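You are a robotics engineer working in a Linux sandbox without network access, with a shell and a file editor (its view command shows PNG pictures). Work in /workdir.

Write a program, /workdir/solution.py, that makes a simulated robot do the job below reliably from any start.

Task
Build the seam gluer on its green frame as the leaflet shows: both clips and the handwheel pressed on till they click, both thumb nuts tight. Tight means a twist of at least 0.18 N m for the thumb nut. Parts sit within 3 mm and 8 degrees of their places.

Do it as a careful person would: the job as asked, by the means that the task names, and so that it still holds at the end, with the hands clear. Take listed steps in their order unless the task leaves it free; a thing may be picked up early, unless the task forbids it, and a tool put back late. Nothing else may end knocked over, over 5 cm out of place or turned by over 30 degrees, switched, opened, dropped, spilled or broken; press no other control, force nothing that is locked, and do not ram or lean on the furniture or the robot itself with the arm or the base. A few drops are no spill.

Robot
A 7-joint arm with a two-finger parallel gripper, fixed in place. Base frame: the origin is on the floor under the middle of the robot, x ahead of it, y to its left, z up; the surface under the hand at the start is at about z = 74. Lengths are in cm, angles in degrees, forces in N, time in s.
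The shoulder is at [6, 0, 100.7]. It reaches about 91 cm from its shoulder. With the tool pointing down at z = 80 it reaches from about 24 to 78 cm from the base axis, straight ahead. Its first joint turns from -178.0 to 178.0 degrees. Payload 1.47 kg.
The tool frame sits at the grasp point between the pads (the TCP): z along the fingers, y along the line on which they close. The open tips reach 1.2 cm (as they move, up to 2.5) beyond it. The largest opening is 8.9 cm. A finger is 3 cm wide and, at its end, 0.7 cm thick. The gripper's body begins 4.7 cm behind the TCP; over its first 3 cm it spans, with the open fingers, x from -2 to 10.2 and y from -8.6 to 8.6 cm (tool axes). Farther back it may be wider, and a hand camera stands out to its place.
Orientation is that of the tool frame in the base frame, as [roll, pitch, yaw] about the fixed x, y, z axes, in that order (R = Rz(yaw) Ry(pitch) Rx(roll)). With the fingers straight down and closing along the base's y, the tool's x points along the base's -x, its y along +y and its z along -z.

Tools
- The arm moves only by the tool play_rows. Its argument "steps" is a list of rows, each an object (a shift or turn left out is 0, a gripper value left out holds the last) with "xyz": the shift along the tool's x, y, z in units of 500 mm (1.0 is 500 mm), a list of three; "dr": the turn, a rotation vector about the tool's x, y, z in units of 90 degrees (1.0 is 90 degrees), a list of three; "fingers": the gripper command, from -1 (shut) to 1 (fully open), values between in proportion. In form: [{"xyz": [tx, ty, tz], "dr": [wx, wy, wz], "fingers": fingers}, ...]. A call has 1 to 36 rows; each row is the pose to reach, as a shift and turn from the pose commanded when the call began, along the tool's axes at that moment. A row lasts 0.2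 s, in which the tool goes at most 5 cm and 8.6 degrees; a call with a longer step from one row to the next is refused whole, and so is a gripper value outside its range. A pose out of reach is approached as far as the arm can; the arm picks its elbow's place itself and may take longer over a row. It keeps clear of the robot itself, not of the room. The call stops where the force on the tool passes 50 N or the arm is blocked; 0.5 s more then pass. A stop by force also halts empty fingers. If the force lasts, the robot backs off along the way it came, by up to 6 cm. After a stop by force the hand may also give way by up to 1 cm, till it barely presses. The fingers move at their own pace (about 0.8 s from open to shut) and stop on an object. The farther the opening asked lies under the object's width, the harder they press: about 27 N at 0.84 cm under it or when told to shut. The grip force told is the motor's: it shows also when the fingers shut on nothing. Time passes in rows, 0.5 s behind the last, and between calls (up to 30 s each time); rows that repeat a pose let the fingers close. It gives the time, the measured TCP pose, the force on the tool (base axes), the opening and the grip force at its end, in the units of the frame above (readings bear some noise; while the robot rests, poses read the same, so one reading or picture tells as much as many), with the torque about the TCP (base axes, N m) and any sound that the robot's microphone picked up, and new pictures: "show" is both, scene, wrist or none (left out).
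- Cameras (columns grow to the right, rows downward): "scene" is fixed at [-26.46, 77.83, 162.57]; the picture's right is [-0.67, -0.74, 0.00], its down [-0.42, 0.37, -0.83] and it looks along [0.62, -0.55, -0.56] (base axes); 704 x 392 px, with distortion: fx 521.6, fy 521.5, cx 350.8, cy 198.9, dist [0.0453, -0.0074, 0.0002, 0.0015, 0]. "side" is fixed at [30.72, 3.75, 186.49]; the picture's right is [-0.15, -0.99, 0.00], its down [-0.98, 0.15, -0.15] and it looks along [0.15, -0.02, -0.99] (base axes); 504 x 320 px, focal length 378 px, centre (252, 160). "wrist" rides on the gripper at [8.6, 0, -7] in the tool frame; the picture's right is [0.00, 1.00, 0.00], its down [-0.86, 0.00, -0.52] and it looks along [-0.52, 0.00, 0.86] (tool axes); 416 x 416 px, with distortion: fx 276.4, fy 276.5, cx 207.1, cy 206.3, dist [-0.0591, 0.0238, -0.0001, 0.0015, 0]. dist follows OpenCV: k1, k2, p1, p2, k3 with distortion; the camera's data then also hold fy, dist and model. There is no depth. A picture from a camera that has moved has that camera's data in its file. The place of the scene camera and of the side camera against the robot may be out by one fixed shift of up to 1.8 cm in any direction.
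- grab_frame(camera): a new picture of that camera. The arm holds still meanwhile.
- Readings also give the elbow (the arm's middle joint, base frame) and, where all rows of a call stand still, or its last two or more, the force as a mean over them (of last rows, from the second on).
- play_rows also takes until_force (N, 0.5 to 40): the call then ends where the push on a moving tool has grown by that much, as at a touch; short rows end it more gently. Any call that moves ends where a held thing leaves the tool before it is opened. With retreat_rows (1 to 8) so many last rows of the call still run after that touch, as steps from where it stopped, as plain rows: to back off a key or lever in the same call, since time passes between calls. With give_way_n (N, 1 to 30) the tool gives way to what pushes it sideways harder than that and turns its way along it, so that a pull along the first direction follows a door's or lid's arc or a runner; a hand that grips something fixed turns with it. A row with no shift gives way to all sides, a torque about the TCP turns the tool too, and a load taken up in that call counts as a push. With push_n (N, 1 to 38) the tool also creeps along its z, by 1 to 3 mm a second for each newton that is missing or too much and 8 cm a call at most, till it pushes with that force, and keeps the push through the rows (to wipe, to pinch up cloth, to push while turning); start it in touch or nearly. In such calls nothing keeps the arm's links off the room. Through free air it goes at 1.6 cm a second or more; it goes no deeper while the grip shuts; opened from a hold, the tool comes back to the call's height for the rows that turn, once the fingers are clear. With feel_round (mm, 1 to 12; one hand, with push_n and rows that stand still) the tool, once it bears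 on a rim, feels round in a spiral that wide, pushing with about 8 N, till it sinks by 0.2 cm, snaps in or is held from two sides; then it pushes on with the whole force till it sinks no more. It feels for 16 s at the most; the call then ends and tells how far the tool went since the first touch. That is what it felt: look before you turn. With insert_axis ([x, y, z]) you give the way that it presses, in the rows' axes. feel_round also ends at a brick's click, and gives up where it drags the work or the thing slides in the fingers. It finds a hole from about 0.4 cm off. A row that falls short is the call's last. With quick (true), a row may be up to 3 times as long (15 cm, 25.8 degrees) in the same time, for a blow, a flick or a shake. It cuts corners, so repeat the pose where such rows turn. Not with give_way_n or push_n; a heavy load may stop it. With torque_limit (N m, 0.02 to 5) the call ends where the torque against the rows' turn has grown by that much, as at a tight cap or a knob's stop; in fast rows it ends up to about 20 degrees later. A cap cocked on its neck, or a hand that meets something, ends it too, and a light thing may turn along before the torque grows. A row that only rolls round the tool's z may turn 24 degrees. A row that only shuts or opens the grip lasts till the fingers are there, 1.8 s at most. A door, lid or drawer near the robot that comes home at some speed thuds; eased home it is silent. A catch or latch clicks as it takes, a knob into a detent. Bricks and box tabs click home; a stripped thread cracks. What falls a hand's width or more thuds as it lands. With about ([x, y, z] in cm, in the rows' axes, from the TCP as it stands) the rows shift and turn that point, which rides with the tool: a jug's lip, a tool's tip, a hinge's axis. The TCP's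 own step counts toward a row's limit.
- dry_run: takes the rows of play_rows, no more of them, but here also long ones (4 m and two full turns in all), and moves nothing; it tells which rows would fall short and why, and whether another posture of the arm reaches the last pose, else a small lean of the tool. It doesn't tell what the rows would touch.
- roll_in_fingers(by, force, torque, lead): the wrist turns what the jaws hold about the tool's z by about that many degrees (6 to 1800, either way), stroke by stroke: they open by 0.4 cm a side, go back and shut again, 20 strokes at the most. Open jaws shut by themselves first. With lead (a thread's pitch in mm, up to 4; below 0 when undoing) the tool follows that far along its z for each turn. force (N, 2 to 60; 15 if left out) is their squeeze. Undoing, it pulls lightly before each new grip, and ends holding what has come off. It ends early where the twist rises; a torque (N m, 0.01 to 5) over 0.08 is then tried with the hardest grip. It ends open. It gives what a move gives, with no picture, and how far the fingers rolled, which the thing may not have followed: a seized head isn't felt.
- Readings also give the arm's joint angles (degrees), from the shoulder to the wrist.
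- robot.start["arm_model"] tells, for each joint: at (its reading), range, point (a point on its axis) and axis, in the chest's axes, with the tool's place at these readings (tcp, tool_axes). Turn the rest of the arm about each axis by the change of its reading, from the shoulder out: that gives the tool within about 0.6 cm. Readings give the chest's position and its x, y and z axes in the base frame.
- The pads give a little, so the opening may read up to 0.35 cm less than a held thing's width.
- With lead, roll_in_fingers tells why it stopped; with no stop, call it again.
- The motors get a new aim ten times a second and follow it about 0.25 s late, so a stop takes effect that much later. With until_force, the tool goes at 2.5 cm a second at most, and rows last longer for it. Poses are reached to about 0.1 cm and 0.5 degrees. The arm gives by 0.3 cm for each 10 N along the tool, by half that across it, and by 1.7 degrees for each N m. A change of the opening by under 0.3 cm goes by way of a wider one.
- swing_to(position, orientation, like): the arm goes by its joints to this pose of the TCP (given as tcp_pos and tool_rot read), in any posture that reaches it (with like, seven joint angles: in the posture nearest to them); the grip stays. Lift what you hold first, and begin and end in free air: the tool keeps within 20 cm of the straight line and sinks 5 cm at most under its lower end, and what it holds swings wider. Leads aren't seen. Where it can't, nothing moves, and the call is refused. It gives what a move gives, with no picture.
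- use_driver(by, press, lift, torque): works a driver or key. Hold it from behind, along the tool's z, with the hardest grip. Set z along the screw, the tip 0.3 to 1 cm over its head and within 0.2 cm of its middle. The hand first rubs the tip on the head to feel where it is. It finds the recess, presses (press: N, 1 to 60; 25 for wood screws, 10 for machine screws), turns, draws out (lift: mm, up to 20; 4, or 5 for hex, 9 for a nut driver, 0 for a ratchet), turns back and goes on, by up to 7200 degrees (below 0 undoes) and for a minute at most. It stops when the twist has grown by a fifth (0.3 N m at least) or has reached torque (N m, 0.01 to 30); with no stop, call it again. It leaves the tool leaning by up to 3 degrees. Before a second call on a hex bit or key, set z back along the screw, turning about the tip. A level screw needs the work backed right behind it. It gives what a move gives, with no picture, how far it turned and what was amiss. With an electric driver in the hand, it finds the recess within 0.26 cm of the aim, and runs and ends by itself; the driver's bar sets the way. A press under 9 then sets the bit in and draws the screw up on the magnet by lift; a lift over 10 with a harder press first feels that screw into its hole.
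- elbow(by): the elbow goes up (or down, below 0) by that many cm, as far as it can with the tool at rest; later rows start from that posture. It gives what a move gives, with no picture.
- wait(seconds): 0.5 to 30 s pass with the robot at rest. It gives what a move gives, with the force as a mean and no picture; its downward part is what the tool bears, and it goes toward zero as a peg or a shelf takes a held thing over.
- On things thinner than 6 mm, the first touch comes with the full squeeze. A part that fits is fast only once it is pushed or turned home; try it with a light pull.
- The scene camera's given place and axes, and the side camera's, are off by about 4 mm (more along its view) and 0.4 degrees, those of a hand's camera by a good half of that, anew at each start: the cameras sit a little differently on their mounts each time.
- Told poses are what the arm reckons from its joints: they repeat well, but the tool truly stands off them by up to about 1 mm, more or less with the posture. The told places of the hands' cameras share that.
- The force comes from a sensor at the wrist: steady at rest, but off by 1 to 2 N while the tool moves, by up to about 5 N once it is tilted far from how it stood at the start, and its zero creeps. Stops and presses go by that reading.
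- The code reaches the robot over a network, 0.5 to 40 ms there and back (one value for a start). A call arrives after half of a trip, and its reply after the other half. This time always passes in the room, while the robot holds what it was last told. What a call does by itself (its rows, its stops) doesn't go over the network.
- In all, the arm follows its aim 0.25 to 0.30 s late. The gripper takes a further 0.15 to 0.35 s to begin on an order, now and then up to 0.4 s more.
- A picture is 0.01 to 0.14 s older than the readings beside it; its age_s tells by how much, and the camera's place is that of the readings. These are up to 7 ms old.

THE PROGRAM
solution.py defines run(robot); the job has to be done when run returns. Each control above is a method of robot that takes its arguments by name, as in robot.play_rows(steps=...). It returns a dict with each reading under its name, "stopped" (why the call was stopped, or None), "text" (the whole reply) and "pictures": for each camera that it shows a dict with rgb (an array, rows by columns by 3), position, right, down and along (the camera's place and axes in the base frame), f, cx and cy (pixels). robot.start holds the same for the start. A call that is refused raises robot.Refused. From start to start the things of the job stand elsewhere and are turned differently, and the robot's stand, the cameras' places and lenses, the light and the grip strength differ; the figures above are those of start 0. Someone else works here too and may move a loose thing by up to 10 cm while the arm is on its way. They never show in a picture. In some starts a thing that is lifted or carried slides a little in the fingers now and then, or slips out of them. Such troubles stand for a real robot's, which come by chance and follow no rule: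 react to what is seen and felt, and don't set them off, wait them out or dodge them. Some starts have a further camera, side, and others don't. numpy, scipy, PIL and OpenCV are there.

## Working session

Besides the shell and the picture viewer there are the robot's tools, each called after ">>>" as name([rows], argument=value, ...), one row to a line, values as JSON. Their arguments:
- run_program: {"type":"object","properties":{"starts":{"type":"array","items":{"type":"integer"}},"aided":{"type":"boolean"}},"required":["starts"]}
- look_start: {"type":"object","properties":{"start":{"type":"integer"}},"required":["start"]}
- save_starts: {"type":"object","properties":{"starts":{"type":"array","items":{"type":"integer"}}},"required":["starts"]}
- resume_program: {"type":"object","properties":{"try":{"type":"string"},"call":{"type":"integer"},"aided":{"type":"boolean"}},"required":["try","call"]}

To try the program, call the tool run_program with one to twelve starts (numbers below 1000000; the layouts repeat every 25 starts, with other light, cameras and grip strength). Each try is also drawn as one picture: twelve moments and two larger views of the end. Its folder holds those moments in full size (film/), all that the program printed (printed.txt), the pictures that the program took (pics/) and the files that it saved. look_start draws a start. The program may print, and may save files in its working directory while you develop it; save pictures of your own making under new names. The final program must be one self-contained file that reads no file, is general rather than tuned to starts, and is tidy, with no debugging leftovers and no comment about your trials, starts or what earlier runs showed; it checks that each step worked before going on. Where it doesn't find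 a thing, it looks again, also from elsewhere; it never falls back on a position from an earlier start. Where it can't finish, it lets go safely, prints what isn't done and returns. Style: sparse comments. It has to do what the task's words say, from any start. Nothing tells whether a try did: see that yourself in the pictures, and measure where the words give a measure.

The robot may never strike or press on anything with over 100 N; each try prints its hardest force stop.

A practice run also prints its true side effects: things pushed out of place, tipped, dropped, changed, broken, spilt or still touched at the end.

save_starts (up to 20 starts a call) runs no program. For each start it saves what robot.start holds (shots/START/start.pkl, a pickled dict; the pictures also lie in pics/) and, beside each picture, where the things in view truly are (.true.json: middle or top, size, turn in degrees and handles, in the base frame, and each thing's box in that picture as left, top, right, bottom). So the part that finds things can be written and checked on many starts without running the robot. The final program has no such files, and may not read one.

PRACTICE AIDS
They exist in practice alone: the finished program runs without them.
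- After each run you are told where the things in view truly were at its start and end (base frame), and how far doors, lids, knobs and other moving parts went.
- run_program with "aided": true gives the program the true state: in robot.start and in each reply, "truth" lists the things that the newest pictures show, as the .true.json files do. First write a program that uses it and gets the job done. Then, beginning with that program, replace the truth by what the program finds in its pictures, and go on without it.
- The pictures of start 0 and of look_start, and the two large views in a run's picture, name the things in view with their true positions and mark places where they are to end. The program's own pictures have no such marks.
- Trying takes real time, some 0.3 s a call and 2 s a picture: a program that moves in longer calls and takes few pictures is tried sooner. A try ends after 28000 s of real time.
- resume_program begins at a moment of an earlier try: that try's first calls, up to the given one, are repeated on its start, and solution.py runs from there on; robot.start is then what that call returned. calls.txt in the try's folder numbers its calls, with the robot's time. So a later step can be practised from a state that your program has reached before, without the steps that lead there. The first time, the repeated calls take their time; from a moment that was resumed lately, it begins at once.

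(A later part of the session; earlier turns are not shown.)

View /workdir/out/m.png

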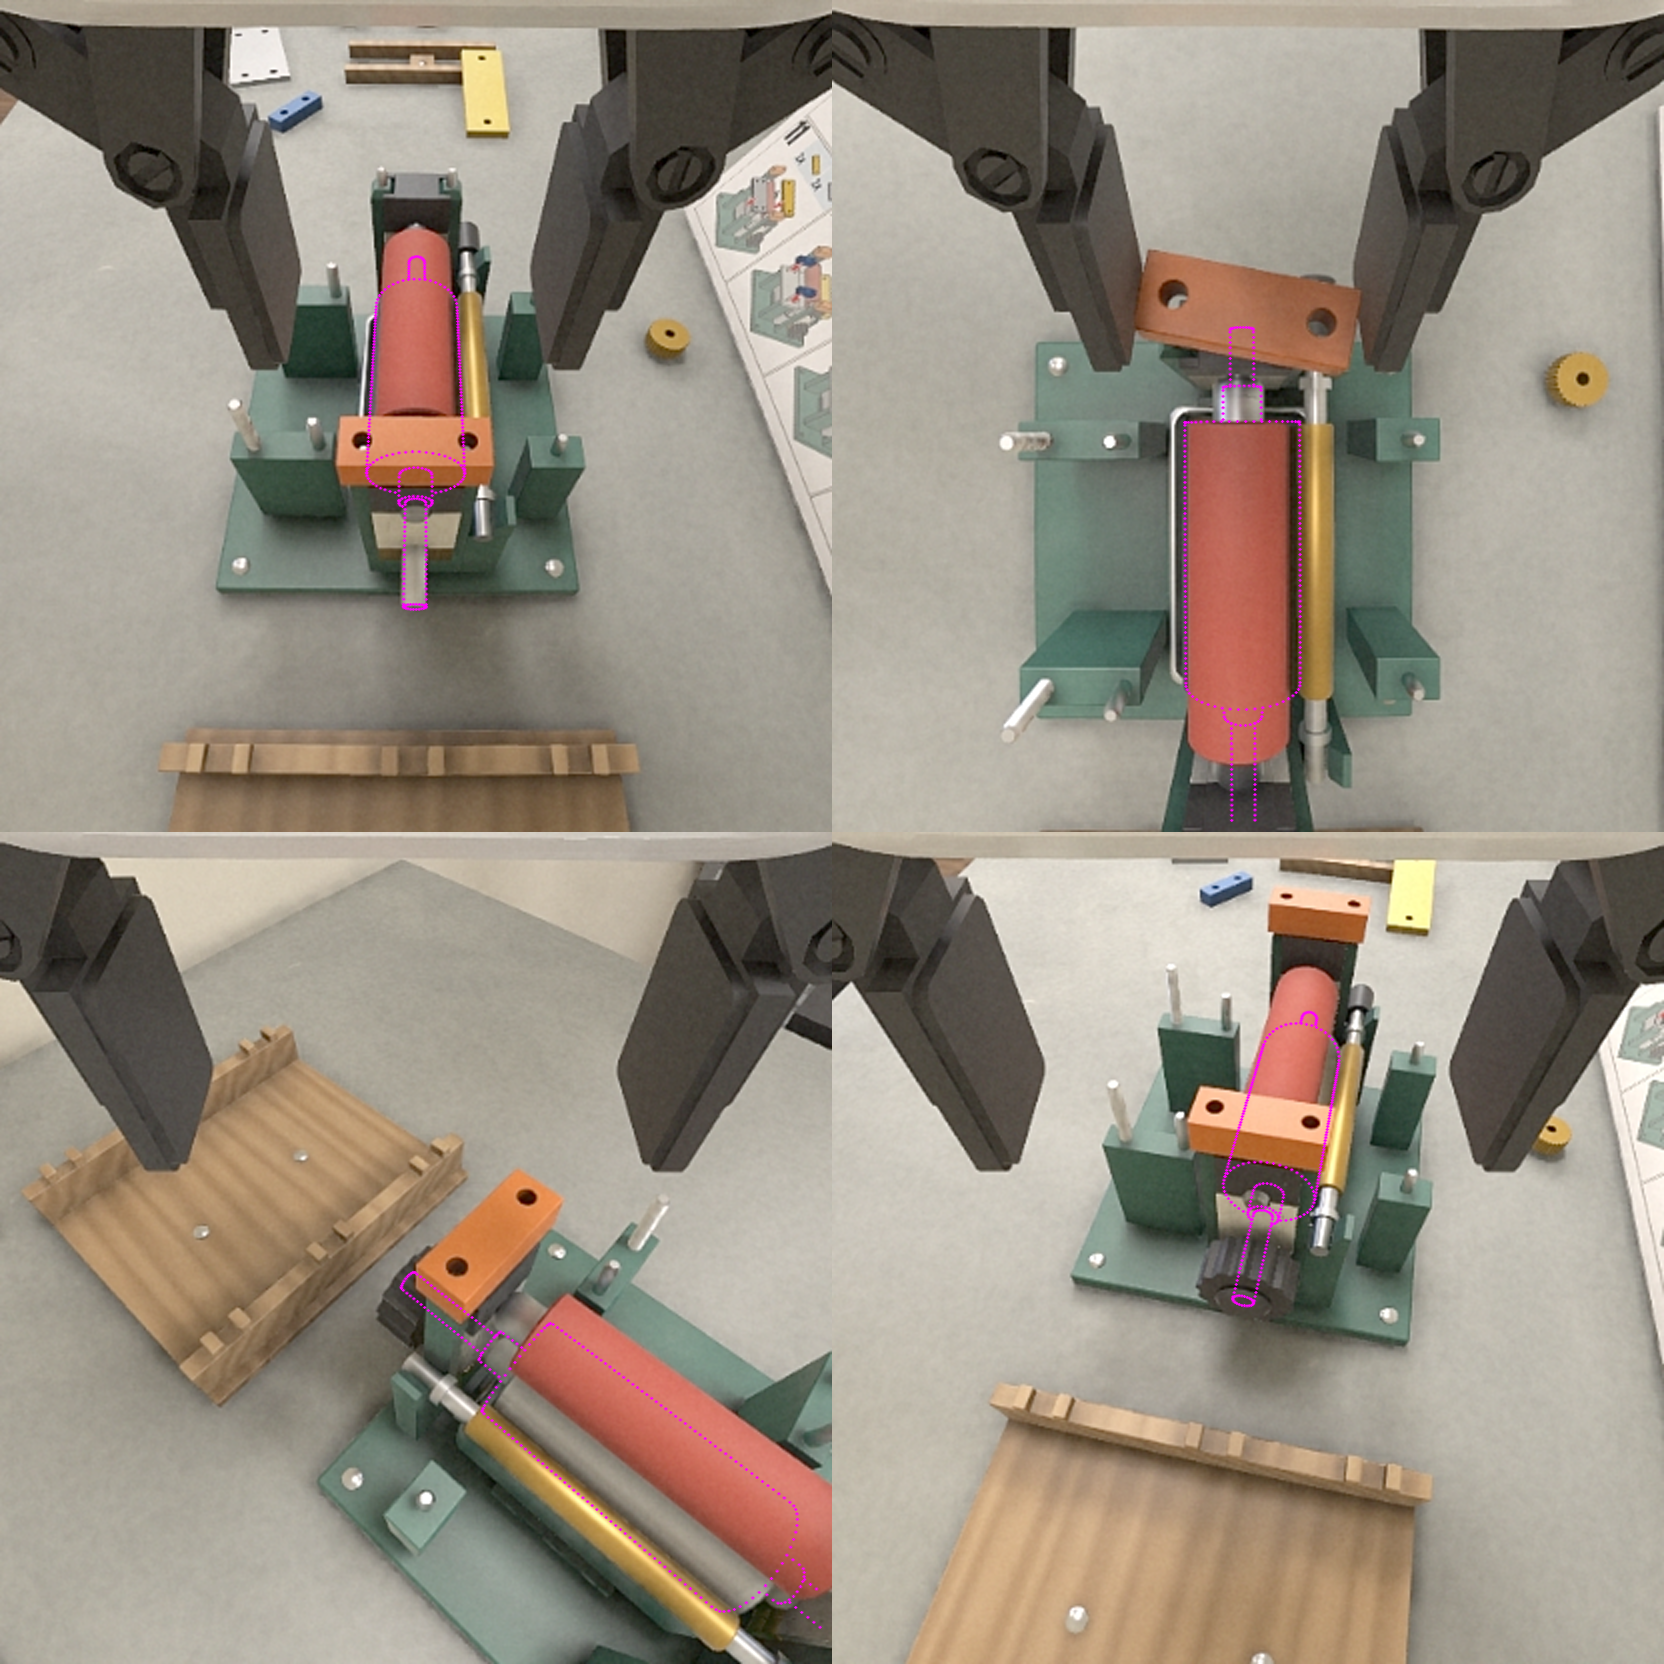

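```bash
cd /workdir; ls; wc -l src/*.py; cat src/i_work.py
```

```text
data
dev
out
pics
runs
shots
solution.py
src
src_old
start0
   80 src/a_base.py
  132 src/b_shapes.py
  238 src/c_fit.py
  132 src/d_parts.py
   33 src/e_hand.py
  247 src/f_scene.py
  152 src/g_arm.py
  236 src/h_plan.py
  397 src/i_work.py
 1647 total


# ---------------------------------------------------------------- the job

# The leaflet's steps: the part, its seats in the frame's axes, the height where it first meets anything,
# and how far above its seat it may be let go where the fingers have no room.
STEPS = (
    (PAN, [(0, 0, 1.0)], 7.4, 0.3),
    (LOW, [(0, -7.42, 4.0), (0, 7.42, 4.0)], 12.6, 1.0),
    (STEEL, [(0, 0, 5.8)], 13.0, 0.2),
    (ROD, [(2.78, 0, 6.6)], 13.0, 1.9),
    (TALL, [(0, -7.42, 5.83), (0, 7.42, 5.83)], 12.6, 0.3),
    (RUBBER, [(0, 0, 9.6)], 13.0, 0.2),
    (BLOCK, [(0, -7.42, 9.67), (0, 7.42, 9.67)], 12.6, 0.3),
    (CLIP, [(0, -7.42, 11.83), (0, 7.42, 11.83)], 12.6, 0.0),
    (WHEEL, [(0, -10.32, 5.8)], 5.8, 0.0),
    (PLATE, [(6.2, 0, 7.0)], 8.2, 0.7),
    (FEED, [(-5.52, 0, 7.4)], 10.6, 2.7),
    (GUIDE, [(-5.52, -4.4, 8.0), (-5.52, 4.4, 8.0)], 10.6, 0.2),
    (NUT, [(-6.92, -4.4, 10.05), (-6.92, 4.4, 10.05)], 10.6, 0.0),
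)
THREAD, PITCH, TWIST = 0.85, 0.1, 0.25


class Job:
    def __init__(self, robot):
        self.arm, self.scene = Arm(robot), Scene(74.0)
        self.held = self.grip = self.width = None
        self.clues, self.fallen = [], set()
        self.undone = [(kind, seat, *rest) for kind, seats, *rest in STEPS for seat in seats]

    # Moving and looking

    def room(self, *but):
        return Room(self.scene, self.held, *but)

    def travel(self, goal, opening=None):
        start, room, hanging = self.arm.aim, self.room(), 4.0
        if self.held:
            hanging = max(hanging, apply(inv(self.grip), self.held.kind.shape.wire)[:, 2].max())
        elif room.tightness(line(start, goal, 3.0), max(self.arm.width, opening or 0), 1.5) < np.inf:
            return self.arm.move(goal, opening=opening)
        if opening is None or opening < self.arm.width:
            return self.arm.move(room.aloft(start, hanging), room.aloft(goal, hanging), goal, opening=opening)
        self.arm.move(room.aloft(start, hanging))
        self.arm.move(room.aloft(goal, hanging), goal, opening=opening)

    def views_from(self, poses):
        views = []
        for T in poses:
            if not self.scene.frame:
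                self.arm.move(T, opening=FULL_OPENING)
            elif self.room().tightness([T], FULL_OPENING, 1.0) < np.inf:
                self.travel(T, FULL_OPENING)
            else:
                continue
            views.append(self.arm.look())
        return views

    def flats(self, views):
        return [Flat(v, v.on_level([[v.c[0], 0.8 * v.c[1]]], self.scene.table)[0], min(42, 1.25 * (v.camera[2, 3] - self.scene.table)))
                for v in views]

    def sweep(self, turned=0):
        z = self.scene.table
        near = [tool(around(45, a + turned, z + 28), a + turned) for a in (-50, -27, -2, 22, 46)]
        far = [tool(around(60, a + turned, z + 24.5), a + turned, 31) for a in (52, 36, 18, -2, -24)]
        return self.views_from(near + far)

    def survey(self):
        scene = self.scene
        self.arm.call("swing_to", position=[50, 0, 108], orientation=[180, 0, 0], like=[0, 0, 0, 97, 0, 88, 0])
        views = []
        for turned in (0, 10, -10):
            views += self.sweep(turned)
            found = scene.search(FRAME, self.flats(views), scene.usual_rests(FRAME), tries=3)
            if found and found[0].score > 0.25:
                break
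        else:
            raise Mishap("the frame isn't in sight")
        T = pose(found[0].T[:3, 3]) @ turn(EZ, heading(found[0].T[:3, 0]))
        scene.things = [Thing(FRAME, T)]
        scene.frame = scene.things[0]
        scene.find_borders(self.flats(views))
        views += self.views_from([T @ turn(EZ, yaw) @ tool((out, 0, z), 0, lean) for yaw, lean, out, z in (
            (-90, 0, 9, 20), (-45, 20, 0, 19), (0, 0, 9, 20), (0, 25, -2, 20), (45, -10, 8, 22), (90, 0, 9, 20))])
        showing = [v for v in views if v.shows(apply(T, [FRAME.middle]), margin=30).all()]
        scene.frame.T, self.arm.correction = calibrate(FRAME.shape, T, showing, finger_shape(self.arm.width))
        scene.table = scene.frame.T[2, 3]
        for view in views:
            view.camera = view.camera @ self.arm.correction
        flats = self.flats(views)
        scene.take_stock(flats, 0.55)
        scene.take_stock(flats, 0.35)
        scene.add_holders(views)
        scene.first_views, scene.first_spots = views, [t.middle for t in scene.things if t.loose]

    def views_of(self, spot, turns):
        """Pictures of a spot from above, with the camera toward each of these sides."""
        radius, azimuth = np.linalg.norm((spot - SHOULDER)[:2]), heading(spot - SHOULDER)
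        height = max(spot[2] + 12, self.scene.table + 19.5)
        if radius > 68:
            return self.views_from([tool(around(62, azimuth + a / 8, height + 2), azimuth + a / 3, 28) for a in turns])
        poses = [tool((*spot[:2], height), azimuth + a) @ shift(2.5) for a in turns]
        return self.views_from([self.room().aloft(T) for T in poses])

    def look_for(self, kind):
        """Looks where there are clues, then everywhere, till a loose part of this kind is found."""
        scene, fallen = self.scene, kind in self.fallen
        looks = [functools.partial(self.views_of, spot, (-70, 0, 70)) for spot in self.clues]
        looks += [self.sweep, lambda: self.views_of(scene.frame.middle, (-140, -70, 0, 70, 140)), lambda: self.sweep(10)]
        self.clues, seen, checked = [], [], []
        for look in looks:
            views = look()
            scene.recheck(views)
            for guess in scene.find_stray(kind, self.flats(views), fallen)[:2]:
                if guess.score > 0.3 and all(np.linalg.norm(guess.middle - spot) > 2.5 for spot in checked):
                    checked.append(guess.middle)
                    close = self.views_of(guess.middle, (-100, -35, 35, 100))
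                    seen = apart(seen + scene.find_stray(kind, self.flats(close), fallen))
                    if seen and seen[0].score > 0.55:
                        return scene.things.append(seen[0])
        if not seen or seen[0].score < 0.3:
            raise Mishap(f"no {kind.name} is in sight")
        scene.things.append(seen[0])

    # Taking

    def plan(self, thing, place):
        room = self.room(thing)
        direct = choose_plan(room, thing, [place], 9.0 if thing.regrips < 2 else 25.0)
        return direct or choose_plan(room, thing, spare_places(room, thing), 30.0) or choose_plan(room, thing, [place], 25.0)

    def approach(self, thing, place):
        """Goes above the thing and makes sure where it lies. Gives the plan for taking it, or None."""
        arm, plan = self.arm, self.plan(thing, place)
        for _ in range(4):
            if plan:
                self.travel(raised(plan.at, HOVER), max(plan.opening, 5.5))
            views = [arm.look()] if plan else self.views_of(thing.middle, (-60, 0, 60))
            seen = self.scene.confirm(thing, views)
            if not seen:
                self.scene.things.remove(thing)
                self.clues = [thing.middle]
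                raise Mishap(f"the {thing.kind.name} isn't where it was")
            thing.T = seen.T
            self.scene.refine_near(thing, views)
            plan = self.plan(thing, place)
            if not plan or (gap(arm.pose, raised(plan.at, HOVER)) < 1.6 and angle(arm.pose, plan.at) < 17):
                return plan
        self.travel(raised(plan.at, HOVER), plan.opening)
        return plan

    def drag(self, thing):
        """Draws a part that can't be gripped to a better spot, with the fingertips on top of it."""
        arm, drag = self.arm, choose_drag(self.room(thing), thing)
        thing.shunned = []
        if not drag:
            raise Mishap(f"there is no way to take the {thing.kind.name}")
        at, by = drag
        self.travel(raised(at, HOVER), 0)
        if arm.probe(raised(at, 1.0), 6, 0.5) and not arm.probe(raised(at, -0.6), 3, 0.1):
            start = arm.pose
            arm.follow(line(arm.aim, raised(pose(by) @ arm.aim, -0.1), 0.5), until_force=14)
            thing.T = shift(*(arm.pose - start)[:2, 3]) @ thing.T
        arm.rise(HOVER)

    def take(self, thing, plan):
        arm = self.arm
        arm.move(raised(plan.at, HOVER), opening=plan.opening)
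        if arm.probe(raised(plan.at, 1.0), 6, 0.5):
            arm.probe(plan.at, 5, 0.2)
        if gap(arm.pose, plan.at) < 0.3:
            arm.fingers(0)
            if -0.45 < arm.width - plan.width < 0.25:
                self.held, self.grip, self.width = thing, plan.grip @ inv(plan.at) @ arm.pose, arm.width
                return arm.rise(HOVER)
            arm.fingers(plan.opening)
        thing.shunned.append(plan.at)
        arm.rise(HOVER)
        raise Mishap(f"the grip on the {thing.kind.name} failed")

    def check_hold(self):
        if abs(self.arm.width - self.width) > 0.4:
            raise Mishap(f"the {self.held.kind.name} slipped")

    def see_held(self, view):
        """Corrects the grip. The part is taken to have slid or turned between the pads only on clear signs."""
        shape, start = self.held.kind.shape, view.hand @ inv(self.grip)
        others, R = self.scene.near(start[:3, 3], 12, self.held), view.hand[:3, :3]
        level = np.c_[unit(np.cross(R[:, 1], EZ)), R[:, 1], EZ]
        firm = np.kron(np.eye(2), level) @ np.diag([0.2, 0.03, 0.005, *np.radians([0.1, 0.05, 0.3])])
        loose = np.kron(np.eye(2), R) @ np.diag([0.4, 0.04, 0.4, *np.radians([0.5, 6, 0.5])])
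        T, share = polish(shape, fit(shape, start, [view], firm, others, (7, 5, 3, 2, 1.5))[0], [view], firm, others)
        guesses = [nudge(start, np.r_[R @ [dx, 0, dz], np.radians(tip) * R[:, 1]]) for dx, dz, tip in (
            (0, 0, 0), (0, 0.5, 0), (0.6, 0, 0), (-0.6, 0, 0), (0, 0, 14), (0, 0, -14), (0, 1, 0), (0, 0, 30), (0, 0, -30))]
        slid = best_fit(fit(shape, guess, [view], loose, others, (9, 5, 3, 2, 1.5, 1.5)) for guess in guesses)[0]
        slid, slid_share = polish(shape, slid, [view], loose, others)
        self.debug = share, slid_share, slid, T
        if slid_share > max(1.2 * share, 0.35):
            self.grip = inv(slid) @ view.hand
        elif share > 0.3:
            self.grip = inv(nudge(T, np.r_[(start - T)[:3, 3] * (0.5 if gap(start, T) < 0.2 else 0), 0, 0, 0])) @ view.hand

    # Putting

    def line_up(self, plan):
        """Brings the held part to where its way into the place begins. Gives the tool's last pose, and the drop."""
        arm, place, goal = self.arm, plan.place, plan.goal
        self.travel(place.lookout @ goal @ self.grip)
        for _ in range(3):
            self.check_hold()
            self.see_held(arm.look())
            goal = place.kind.nearest_twin(goal, arm.pose @ inv(self.grip))
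            at = goal @ self.grip
            cost, drop = place.rate(self.room(), at, plan.width)
            if cost == np.inf and (gap(at, plan.goal @ plan.grip) > 0.6 or angle(at, plan.goal @ plan.grip) > 5):
                raise Mishap(f"the {place.kind.name} has slid too far")
            if gap(arm.pose, place.lookout @ at) < 0.4 and angle(arm.pose, at) < 3:
                break
            arm.move(place.lookout @ at)
        arm.move(*([raised(place.start @ at, place.lookout[2, 3])] if place.kind is WHEEL else []), place.start @ at)
        return at, drop if cost < np.inf else plan.drop

    def insert(self, goal, way):
        """Feeds the held part along way, feeling for the opening if it meets a rim. Gives whether it got there."""
        for at_rim in (False, True):
            if at_rim:
                self.arm.feel(way)
            self.arm.probe(pose(0.1 * way) @ goal, 7, 0.25)
            self.check_hold()
            if (goal - self.arm.pose)[:3, 3] @ way < 0.3:
                return True
        return False

    def press(self, at, way):
        """Pushes the held part home, harder and harder. Gives whether it clicked."""
        arm = self.arm
        arm.sounds.clear()
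        if self.insert(pose(-0.55 * way) @ at, way):
            for beyond in (0.6, 1.2, 1.8):
                if not arm.clicked():
                    arm.probe(pose(beyond * way) @ at, 25, 0.12)
        return arm.clicked()

    def put(self, plan):
        arm, place = self.arm, plan.place
        for _ in range(3):
            at, drop = self.line_up(plan)
            free = arm.force
            if place.seated and place.kind in (CLIP, WHEEL):
                home = self.press(at, place.way)
            else:
                home = self.insert(raised(at, drop), place.way)
            arm.ease(place.way, free)
            if home:
                return self.let_go(at @ inv(self.grip), max(place.lead - drop, HOVER))
            self.check_hold()
            arm.move(place.start @ at, step=1.0)
        raise Mishap(f"the {place.kind.name} doesn't go in")

    def let_go(self, T, rise):
        self.arm.fingers(self.arm.width + 0.55)
        self.held.T, self.held = T, None
        self.arm.rise(rise)

    def set_down(self):
        """Puts the held part on a free patch of the table, however it hangs in the fingers."""
        arm, room, thing = self.arm, self.room(), self.held
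        places = spare_places(room, thing)
        ways = [(place.rate(room, goal @ self.grip, self.width)[0], goal @ self.grip) for place in places for goal in place.goals()]
        cost, at = min(ways, key=lambda way: way[0])
        if cost == np.inf or abs(arm.width - self.width) > 0.4:
            at = tool((*places[0].T[:2, 3], self.scene.table + fingertip(arm.width)), 0)
        self.travel(raised(at, 10))
        free = arm.force
        arm.probe(raised(at, -0.3), 4, 0.25)
        arm.ease(-EZ, free)
        self.let_go(arm.pose @ inv(self.grip), HOVER)
        thing.regrips, thing.shunned = thing.regrips + 1, []

    def recover(self):
        """Gets the hand into free air and empties it. Notes where a lost part may have fallen."""
        arm, thing = self.arm, self.held
        height = self.scene.table + 19.5 - arm.aim[2, 3]
        if height > 0.5:
            arm.follow(line(arm.aim, raised(arm.aim, min(height, HOVER + 5)), 1.2))
        if thing and arm.width > 0.3:
            self.set_down()
        elif thing:
            here, back = arm.pose[:3, 3], (thing.middle - arm.pose[:3, 3]) * [1, 1, 0]
            steps = np.linspace(0, 1, int(np.linalg.norm(back) / 16) + 2)
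            self.clues = [np.r_[(here + back * s)[:2], self.scene.table] for s in (steps[1:] + steps[:-1]) / 2]
            self.fallen.add(thing.kind)
            self.scene.things.remove(thing)
            self.held = None

    # Finishing

    def inspect(self, thing):
        """Gives whether the part sits where it was put; if not, its pose is corrected."""
        views = [self.arm.look()]
        if self.scene.astray(thing, views) is not None:
            views += self.views_of(thing.middle, (-60, 60))
            T = self.scene.astray(thing, views)
            if T is not None and self.tamp(thing, T):
                T = self.scene.astray(thing, self.views_of(thing.middle, (-60, 0, 60)))
            if T is not None:
                thing.T = T
                return False
        return True

    def tamp(self, thing, T):
        """Presses on a part that hangs right above its place. Gives whether it did so."""
        top = apply(thing.T, [*thing.kind.middle[:2], thing.kind.shape.high[2]])
        if np.linalg.norm((T - thing.T)[:2, 3]) > 0.4 or thing.kind not in (LOW, TALL, BLOCK, PLATE, FEED, GUIDE):
            return False
        room = self.room(thing)
        at = max((raised(tool(top, heading(self.scene.frame.T[:3, 0]) + a), fingertip(0)) for a in (0, 90, -90)),
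                 key=lambda U: room.clearance(U, 0))
        self.travel(raised(at, HOVER + 2), 0)
        self.arm.probe(raised(at, -0.4), 10, 0.25)
        self.arm.move(raised(at, HOVER + 2), step=1.5)
        return True

    def tighten(self, nut):
        """Runs the nut down its stud. Gives whether the twist was reached after a fair number of turns."""
        arm, rolled, tight = self.arm, 0.0, False
        nut.T = raised(nut.T, -THREAD)
        spot = apply(nut.T, [0, 0, 0.65 + fingertip(2.6)])
        at = tool(spot, heading(spot - SHOULDER))
        self.travel(raised(at, HOVER), 3.6)
        arm.probe(at, 5, 0.3)
        for _ in range(9):
            arm.call("roll_in_fingers", by=720, lead=10 * PITCH, torque=TWIST)
            rolled += float(re.search(r"fingers rolled: (-?[\d.]+)", arm.reply["text"])[1])
            stop = arm.reply["stopped"] or ""
            tight = "torque" in stop and rolled > 0.4 * 360 * THREAD / PITCH
            if tight or "hold nothing" in stop:
                break
            if "torque" in stop:
                arm.call("roll_in_fingers", by=-180)
            arm.move(pose(spot, arm.aim[:3, :3]), opening=3.6)
        arm.rise(HOVER)
        return tight

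    def attempt(self, place):
        """Takes a part to its place, or to where it can be taken better. Gives whether it is seated."""
        kind, scene = place.kind, self.scene
        if not scene.loose(kind) or self.clues:
            self.look_for(kind)
        thing = min(scene.loose(kind), key=lambda t: len(t.shunned) + 0.01 * gap(t.T, place.T))
        plan = self.approach(thing, place)
        if not plan or len(thing.shunned) > 2:
            self.drag(thing)
            return False
        self.take(thing, plan)
        self.put(plan)
        if plan.place is not place:
            thing.regrips, thing.shunned = thing.regrips + 1, []
            return False
        fast = kind is not NUT or self.tighten(thing)
        if not (self.inspect(thing) and fast):
            raise Mishap(f"the {kind.name} doesn't sit right")
        thing.loose = False
        return True

    def mount(self, kind, seat, mouth, drop):
        place = Place(kind, self.scene.frame.T @ shift(*seat), mouth + 1.0 - seat[2], drop, seated=True)
        for k in range(12):
            try:
                if k:
                    self.recover()
                if self.attempt(place):
                    return
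            except Mishap as mishap:
                print(f"{mishap}; trying again")
        raise Mishap(f"the {kind.name} couldn't be seated")

    def build(self):
        self.survey()
        while self.undone:
            self.mount(*self.undone[0])
            self.undone.pop(0)


def run(robot):
    job = Job(robot)
    try:
        job.build()
    except Mishap as mishap:
        print(f"Stopped: {mishap}. Not done:", ", ".join(kind.name for kind, *_ in job.undone))
    try:
        job.recover()
        job.arm.move(job.room().aloft(job.arm.aim, 12))
    except Mishap as mishap:
        print(f"The hand couldn't be drawn back: {mishap}")
```

```bash
cd /workdir; cat src/h_plan.py; cat src/g_arm.py
```

```text
# ---------------------------------------------------------------- choosing a grip

RESTS = [np.eye(4), turn(EX, 90), turn(EX, -90), turn(EY, 90), turn(EY, -90), turn(EX, 180)]
LEANS = (0, 12, -12, 22, -22, 30, -30, 38, -38, 45, -45)
HOVER, HOME = 7.0, np.array([50.0, 0.0])
Plan = collections.namedtuple("Plan", "cost at grip width opening place goal drop")


def resting(kind, T):
    """The same pose named so that it lies most nearly in one of RESTS, and that rest's number."""
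    ways = [(kind.nearest_twin(T, turn(EZ, yaw) @ R), k) for k, R in enumerate(RESTS) for yaw in range(0, 360, 30)]
    return max(ways, key=lambda way: (way[0] @ inv(RESTS[way[1]]))[2, 2] - 1e-4 * way[1])


@functools.lru_cache(None)
def steady_rests(kind):
    """The different ways in which it can lie, without those in which it would topple."""
    sizes = [abs(R[:3, :3] @ (kind.shape.high - kind.shape.low)) for R in RESTS]
    return [R for k, (R, size) in enumerate(zip(RESTS, sizes)) if resting(kind, R)[1] == k and size[2] < 2.2 * size[:2].min()]


@functools.lru_cache(None)
def grips(kind, rest):
    """The ways to hold a part that lies so: the tool's pose in the part's axes, the width, and a cost."""
    found = []
    centre = kind.middle * [1, kind.round != 1, 1]
    spun = kind.round is not None and abs(RESTS[rest][2, kind.round]) > 0.9
    for yaw in range(0, 360, 30 if spun else 90):
        axes = turn(EZ, -yaw) @ RESTS[rest] @ pose(-centre)
        P = apply(axes, kind.shape.cloud)
        floor, local = P[:, 2].min(), P[abs(P[:, 0]) < 3.2]
        low, high = local[:, 1].min(), local[:, 1].max()
        width, tip = high - low, fingertip(min(high - low, FULL_OPENING))
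        faces = local[local[:, 1] < low + 0.06], local[local[:, 1] > high - 0.06]
        top = min(face[:, 2].max() for face in faces)
        bites = np.unique(np.minimum([0.5, 0.7, 0.95, 1.25, 1.6, 2.1], top - floor - 0.14)) if width < 7.5 else ()
        for lean, offset, bite in itertools.product(LEANS, (0, -0.6, 0.6, -1.2, 1.2), bites):
            side = 1.55 * np.sin(np.radians(lean))
            T = tool((offset + side, (low + high) / 2, top - bite + abs(side)), 0, lean) @ shift(z=-tip)
            if all(holds(apply(inv(T), face), face[:, 0], tip) for face in faces):
                if room_between(apply(inv(T), P[::3]), hand_boxes(width)[6:]) > 0.3:
                    cost = abs(lean) / 18 + 1.3 * abs(offset) + 1.5 * max(1.3 - bite, 0) + 0.3 * max(bite - 1.6, 0)
                    found.append((inv(axes) @ T, width, cost))
    return found


def holds(face, across, tip):
    """Whether a pad covers this face well, on both sides of the part's middle."""
    inside = np.minimum(1.5 - abs(face[:, 0]), tip - face[:, 2])
    return inside.max() > 0.27 and across[inside > 0].min() < 0.3 and across[inside > 0].max() > -0.3


def room_between(P, boxes):
    """The least distance from points to boxes, up to 2."""
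    room = 2.0
    for low, high in boxes:
        Q = P[(P[:, 2] > low[2] - room) & (P[:, 2] < high[2] + room)]
        outside = np.maximum(np.maximum(low - Q, Q - high), 0)
        room = np.sqrt(np.einsum("ij,ij->i", outside, outside).min(initial=room ** 2))
    return room


class Room:
    """What the hand has to keep clear of."""

    def __init__(self, scene, *but):
        self.scene = scene
        self.clouds = [apply(t.T, t.kind.shape.cloud) for t in scene.things if t not in but]
        self.bounds = np.array([(P.min(0) - 2, P.max(0) + 2) for P in self.clouds])
        self.cloud = np.vstack(self.clouds)
        self.tall = cKDTree(self.cloud[self.cloud[:, 2] > scene.table + 3][::4])

    def clearance(self, T, opening):
        boxes = hand_boxes(opening)
        corners = apply(T, np.where(np.array(list(itertools.product((0, 1), repeat=3)))[:, None], boxes[:, 1], boxes[:, 0]))
        forearm = wrist(T) + np.outer((0, 5, 10, 15, 20), unit(SHOULDER - wrist(T)))
        outer = np.vstack([*corners, *(corners[:4] + corners[4:]) / 2, forearm[0] + 6 * np.array([EX, EY, -EY])])
        if outer[:, 2].min() < self.scene.table + 0.03 or self.scene.bordered(outer).any():
            return 0.0
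        if self.tall.query(forearm, distance_upper_bound=6)[0].min() < 6:
            return 0.0
        low, high = corners.min(0), corners.max(0)
        close = np.all((low[:, None] < self.bounds[:, 1]) & (high[:, None] > self.bounds[:, 0]), 2)
        room = 2.0
        for P, which in zip(self.clouds, close.T):
            if which.any():
                room = min(room, room_between(apply(inv(T), P[P[:, 2] > low[which, 2].min() - 2]), boxes[which]))
        return room

    def tightness(self, poses, opening, least=0.08):
        """The cost of passing through these poses."""
        narrowest = np.inf
        for T in poses:
            narrowest = min(narrowest, self.clearance(T, opening))
            if narrowest < least or strain(T) == np.inf:
                return np.inf
        return 3 * max(0.5 - narrowest, 0)

    def aloft(self, T, hanging=4.0):
        """An upright pose above T, from which the hand can turn and travel freely."""
        c = split(T)
        c[2:6] = max(c[2], self.scene.table + 15.5 + hanging), 0, 0, 0
        ring = np.c_[circle(0, 0, 13.5), np.full(16, -2.0)]
        for _ in range(40):
            if np.linalg.norm(wrist(join(c)) - SHOULDER) > 63 or self.scene.bordered(c[:3] + ring).any():
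                c[:2] += unit(HOME - c[:2])
        return join(c)

    def way_up(self, T, height):
        top = raised(T, height)
        return [raised(T, z) for z in np.linspace(0, height, int(height / 2.5) + 2)] + line(top, self.aloft(top), 5.0)[:-1]


class Place:
    """Where a part is to go. It comes down by lead, and may be let go up to drop above."""

    def __init__(self, kind, T, lead, drop=0.0, seated=False, cost=0.0):
        self.kind, self.T, self.lead, self.drop, self.seated, self.cost = kind, T, lead, drop, seated, cost
        self.way, self.start, self.lookout = -EZ, shift(z=lead), shift(z=lead)
        if kind is WHEEL and seated:
            self.way = T[:3, 1]
            self.start, self.lookout = pose(-2.6 * self.way), pose(10 * EZ - 5 * self.way)

    def goals(self):
        if self.kind is NUT and self.seated:
            return [self.T @ turn(EZ, a) for a in range(0, 360, 30)]
        return [self.T @ S for S in self.kind.twins]

    def rate(self, room, at, width):
        """The cost of putting the part here with the tool at that pose, and the height to let go at."""
        if at[2, 2] > -0.6 or strain(at) == np.inf:
            return np.inf, 0.0
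        drops = np.arange(0, self.drop + 0.01, 0.1)
        k = bisect.bisect(drops, 0, key=lambda d: all(room.clearance(raised(at, d), w) > 0.08 for w in (width + 0.45, width)))
        if k == len(drops):
            return np.inf, 0.0
        T = raised(at, drops[k])
        poses = [T, raised(T, 2.5)] + room.way_up(shift(*self.start[:2, 3]) @ T, self.lookout[2, 3] - drops[k])
        return self.cost + strain(at) + 2.5 * drops[k] + room.tightness(poses, width + 0.45), drops[k]


def takes(kind, T, rest):
    """Poses at which the part may be taken to lie, since it is round or turns into the closing fingers."""
    middle = pose(apply(T, kind.middle))
    if kind.round == 1 and rest == 0:
        return [(T @ turn(EY, roll), abs(roll) / 15, 0.0) for roll in (0, -10, 10, -20, 20)]
    skews = (0,) if kind.round is not None else (0, -11, 11, -22, 22)
    return [(middle @ turn(EZ, skew) @ inv(middle) @ T, abs(skew) / 4, abs(np.sin(np.radians(skew))) * 3.6) for skew in skews]


def choose_plan(room, thing, places, limit=np.inf):
    """The cheapest way to take the thing and put it at one of the places, or None."""
    T, rest = resting(thing.kind, thing.T)
    options = []
    for (U, extra, wider), (grip, width, cost) in itertools.product(takes(thing.kind, T, rest), grips(thing.kind, rest)):
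        at = U @ grip
        shun = sum(4 for S in thing.shunned if gap(S, at) < 0.9 and angle(S, at) < 25)
        options.append((cost + extra + shun, at, grip, width, wider))
    best, ratings, patience = None, {}, 150
    for cost, at, grip, width, wider in sorted(options, key=lambda option: option[0]):
        if cost >= limit or patience == 0:
            break
        cost += strain(at)
        if cost >= limit or room.clearance(at, width) < 0.08:
            continue
        patience -= best is not None
        if id(grip) not in ratings:
            ratings[id(grip)] = min(((*place.rate(room, goal @ grip, width), place, goal) for place in places for goal in place.goals()),
                                    key=lambda rating: rating[0])
        more, drop, place, goal = ratings[id(grip)]
        for spare, fee in ((1.5, 0), (0.7, 0.8)):
            opening = min(width + wider + spare, FULL_OPENING)
            if cost + more + fee < limit:
                total = cost + more + fee + room.tightness(room.way_up(at, HOVER), opening)
                if total < limit:
                    limit, best = total, Plan(total, at, grip, width, opening, place, goal, drop)
    return best


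def spare_places(room, thing):
    """Places on a free patch of the table, where the part can be put down and taken afresh."""
    kind, table = thing.kind, room.scene.table
    spots = np.array([around(r, a, table) for r in range(36, 64, 2) for a in range(-40, 41, 3)])
    free = cKDTree(room.cloud[:, :2]).query(spots[:, :2])[0]
    ring = np.c_[circle(0, 0, 13), np.ones(16)]
    free *= [not room.scene.bordered(spot + ring).any() for spot in spots] & ~room.scene.taken(kind, spots - [5, 0, 0])
    wanted = 10 + np.linalg.norm(kind.shape.high - kind.shape.low) / 3
    spot = spots[np.argmax(np.minimum(free, wanted) - 0.02 * np.linalg.norm(spots - thing.middle, axis=1))]
    places = []
    for k, R in enumerate(RESTS):
        if resting(kind, R)[1] == k and (k == 0 or resting(kind, thing.T)[1] != 0):
            for yaw in range(0, 360, 45):
                T = kind.lying(turn(EZ, yaw) @ R, table)
                places.append(Place(kind, shift(*(spot - apply(T, kind.middle))[:2]) @ T, 5.0, 0.3, cost=(0, 6, 6, 6, 6, 12)[k]))
    return places


def drags(room, thing):
    """The shifts along the table that would bring a part nearer or into the open, each with a cost."""
    scene, P = room.scene, apply(thing.T, thing.kind.shape.cloud[::3])
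    others = cKDTree(room.cloud[room.cloud[:, 2] > scene.table + 0.15, :2])
    solids, ring = scene.near(thing.middle, 25, thing), np.c_[circle(0, 0, 10), np.full(16, 3.0)]
    for toward, length in itertools.product(range(0, 360, 20), (5, 9, 13)):
        way = turn(EZ, toward)[:3, 0]
        track = np.vstack([P + s * way + 0.15 * EZ for s in range(1, length + 2)])
        end = thing.middle + length * way
        blocked = any(shape.contains(apply(inv(T), track)).sum() > 3 for shape, T in solids)
        if not blocked and not scene.taken(thing.kind, end[None] - 7 * EX)[0]:
            free = min(others.query((P + length * way)[:, :2])[0].min(), 6) - 12 * scene.bordered(end + ring).mean()
            far = max(np.linalg.norm((end - SHOULDER)[:2]) - 66, 0) + max(abs(end[1]) - 45, 0)
            yield far - 0.6 * free + 0.05 * length, length * way


def choose_drag(room, thing):
    """The pose of the shut fingertips on top of a part, and the shift by which to drag it; or None."""
    P, azimuth = apply(thing.T, thing.kind.shape.cloud), heading(thing.middle - SHOULDER)
    top = P[P[:, 2] > P[:, 2].max() - 0.1]
    spot = top[np.argmin(np.linalg.norm(top - thing.middle, axis=1))]
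    tips = list(itertools.product((-1.4, 1.4), (-0.6, 0.6), [fingertip(0)]))
    touches = []
    for lean, side, roll in itertools.product((0, 15, 25, 33, 40, 45, 50), range(-50, 51, 10), range(0, 360, 30)):
        R = turn(EZ, azimuth + side) @ turn(EY, -lean) @ turn(EZ, roll) @ DOWN
        edge = apply(R, tips)
        T = pose(spot - edge[edge[:, 2] < edge[:, 2].min() + 0.05].mean(0)) @ R
        cost = lean / 25 + abs(side) / 90 + abs(roll % 180 - 90) / 90 + strain(T)
        touches.append((cost + room.tightness(room.way_up(T, HOVER), 0) if cost < np.inf else cost, T))
    best, limit = None, np.inf
    for cost, by in sorted(drags(room, thing), key=lambda drag: drag[0]):
        for more, T in sorted(touches, key=lambda touch: touch[0]):
            if cost + more < limit:
                total = cost + more + room.tightness(line(T, pose(by) @ T, 1.5) + room.way_up(pose(by) @ T, HOVER), 0)
                if total < limit:
                    limit, best = total, (T, by)
    return best


# ---------------------------------------------------------------- the arm

SHOULDER = np.array([6.0, 0.0, 100.7])
UPPER_ARM, FOREARM, FULL_OPENING, STIFFNESS = 29.77, 35.12, 8.88, 20.0
DOWN = pose(R=np.diag([1.0, -1.0, -1.0]))


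class Mishap(Exception):
    """Something went wrong that another attempt may mend."""


def tool(p, yaw, lean=0.0):
    """The tool pointing down with its camera toward yaw, its tip leaning toward the camera's side."""
    return pose(p) @ turn(EZ, yaw) @ turn(EY, -lean) @ DOWN


def around(radius, azimuth, z):
    return np.r_[SHOULDER[:2] + radius * turn(EZ, azimuth)[:2, 0], z]


def split(T):
    """Place, tilt and heading, the heading counted so that the wrist doesn't wind up."""
    axis, azimuth = np.array([T[1, 2], -T[0, 2], 0]), heading(T[:3, 3] - SHOULDER)
    tilt = unit(axis) * np.arctan2(np.linalg.norm(axis), -T[2, 2])
    return np.r_[T[:3, 3], tilt, azimuth + wrap(heading(cv2.Rodrigues(-tilt)[0] @ T[:3, 0]) - azimuth)]


def join(c):
    return pose(c[:3], cv2.Rodrigues(c[3:6])[0]) @ turn(EZ, c[6]) @ DOWN


def line(A, B, step):
    """The poses after A on the way to B."""
    a, b = split(A), split(B)
    n = int(max(gap(A, B) / step, (abs(a[6] - b[6]) + np.degrees(np.linalg.norm(a[3:6] - b[3:6]))) / 7.5)) + 1
    return [join(a + (b - a) * (k + 1) / n) for k in range(n)]


def wrist(T):
    z = T[:3, 2]
    back = SHOULDER - T[:3, 3]
    return T[:3, 3] - 24.7 * z + 7.6 * unit(back - (back @ z) * z)


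def strain(T):
    """How awkward the pose is for the arm: 0 at ease, infinite beyond its reach or its wrist's range."""
    out = wrist(T) - SHOULDER
    length, twist = np.linalg.norm(out), abs(split(T)[6] - heading(T[:3, 3] - SHOULDER))
    if not 14 < length < 64.6 or twist > 155:
        return np.inf
    bend = np.degrees(np.arccos((FOREARM ** 2 + length ** 2 - UPPER_ARM ** 2) / (2 * FOREARM * length)))
    forearm = turn(EZ, heading(out)) @ turn(EY, bend + 12.7 - np.degrees(np.arcsin(out[2] / length)))
    along, aside, up = T[:3, 2] @ forearm[:3, :3]
    flex = np.degrees(np.arccos(np.clip(along, -1, 1)))
    if flex < 8 or up > 0.3 * abs(aside):
        return np.inf
    return max(length - 62.5, 0) + max(25 - flex, 0) / 10 + max(twist - 95, 0) / 40


def camera_pose(picture):
    U, _, V = np.linalg.svd(np.array([picture["right"], picture["down"], picture["along"]], float).T)
    return pose(picture["position"], U @ V)


class Arm:
    """aim is the pose last commanded, pose the one measured."""

    def __init__(self, robot):
        self.robot, self.reply, self.sounds = robot, robot.start, []
        self.aim = self.pose
        self.mount = inv(self.pose) @ camera_pose(robot.start["pictures"]["wrist"])
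        self.correction = np.eye(4)

    @property
    def pose(self):
        return reading_pose(self.reply)

    @property
    def width(self):
        return self.reply["gripper_width"]

    @property
    def force(self):
        return np.array(self.reply["contact_force"], float)

    def clicked(self):
        return any(sound != "thud" for sounds in self.sounds for sound in re.findall(r"\w+", sounds))

    def call(self, name, **arguments):
        """Gives whether the call ran to its end."""
        try:
            self.reply = getattr(self.robot, name)(**arguments)
        except self.robot.Refused as refusal:
            raise Mishap(f"the robot refused a move ({refusal})") from None
        self.aim = self.pose
        self.sounds += re.findall(r"heard: (.*)", self.reply["text"])
        return not self.reply["stopped"] and "out of reach" not in self.reply["text"]

    def follow(self, poses, opening=None, **options):
        fingers = {} if opening is None else {"fingers": float(np.clip(2 * opening / FULL_OPENING - 1, -1, 1))}
        for i in range(0, len(poses), 36):
            way = [self.aim] + poses[i:i + 36]
            steps = [inv(way[0]) @ T for T in way[1:]]
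            rows = [{"xyz": (S[:3, 3] / 50).tolist(), "dr": (rotvec(S) * 2 / np.pi).tolist(), **fingers} for S in steps]
            ran = self.call("play_rows", steps=rows, **options)
            aim = way[-1] if ran else min(line(way[0], way[-1], 0.05), key=lambda T: gap(T, self.pose))
            if ran and "until_force" in options:
                self.aim = aim
            elif "push_n" not in options and gap(aim, self.pose) < 0.3 and angle(aim, self.pose) < 1.5:
                miss = np.r_[self.pose[:3, 3] - aim[:3, 3], rotvec(self.pose @ inv(aim))]
                self.aim = nudge(aim, 0.2 * miss * ran)
            if not ran:
                return False
        return True

    def move(self, *goals, opening=None, step=4.0):
        """Through free air, by way of each goal."""
        poses = [self.aim]
        for goal in goals:
            poses += line(poses[-1], goal, step)
        if not self.follow(poses[1:], opening):
            raise Mishap(f"a move fell short ({self.reply['stopped'] or 'out of reach'})")

    def rise(self, by, step=1.5):
        self.move(raised(self.aim, by), step=step)

    def probe(self, goal, force, step):
        """Toward the goal till something resists. Gives whether the way was free."""
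        return self.follow(line(self.aim, goal, step), until_force=force)

    def feel(self, way):
        """Feels round for an opening, pushing along way."""
        free = self.force
        self.follow([self.aim] * 5, push_n=10, feel_round=4, insert_axis=(way @ self.aim[:3, :3]).tolist())
        self.ease(way, free)

    def ease(self, way, free):
        """Takes back the push along way, till the force reads as it did in free air."""
        back = min((self.force - free) @ way + 1, 0) / STIFFNESS
        if back < -0.08:
            self.follow([pose(back * way * k / 4) @ self.aim for k in (1, 2, 3, 4)])
            self.aim = self.pose

    def fingers(self, opening):
        self.follow([self.aim] * 2, opening)

    def look(self):
        picture = self.robot.grab_frame(camera="wrist")["pictures"]["wrist"]
        camera = camera_pose(picture)
        return View(picture, camera @ self.correction, camera @ inv(self.mount), finger_screen(round(self.width, 1)))
```

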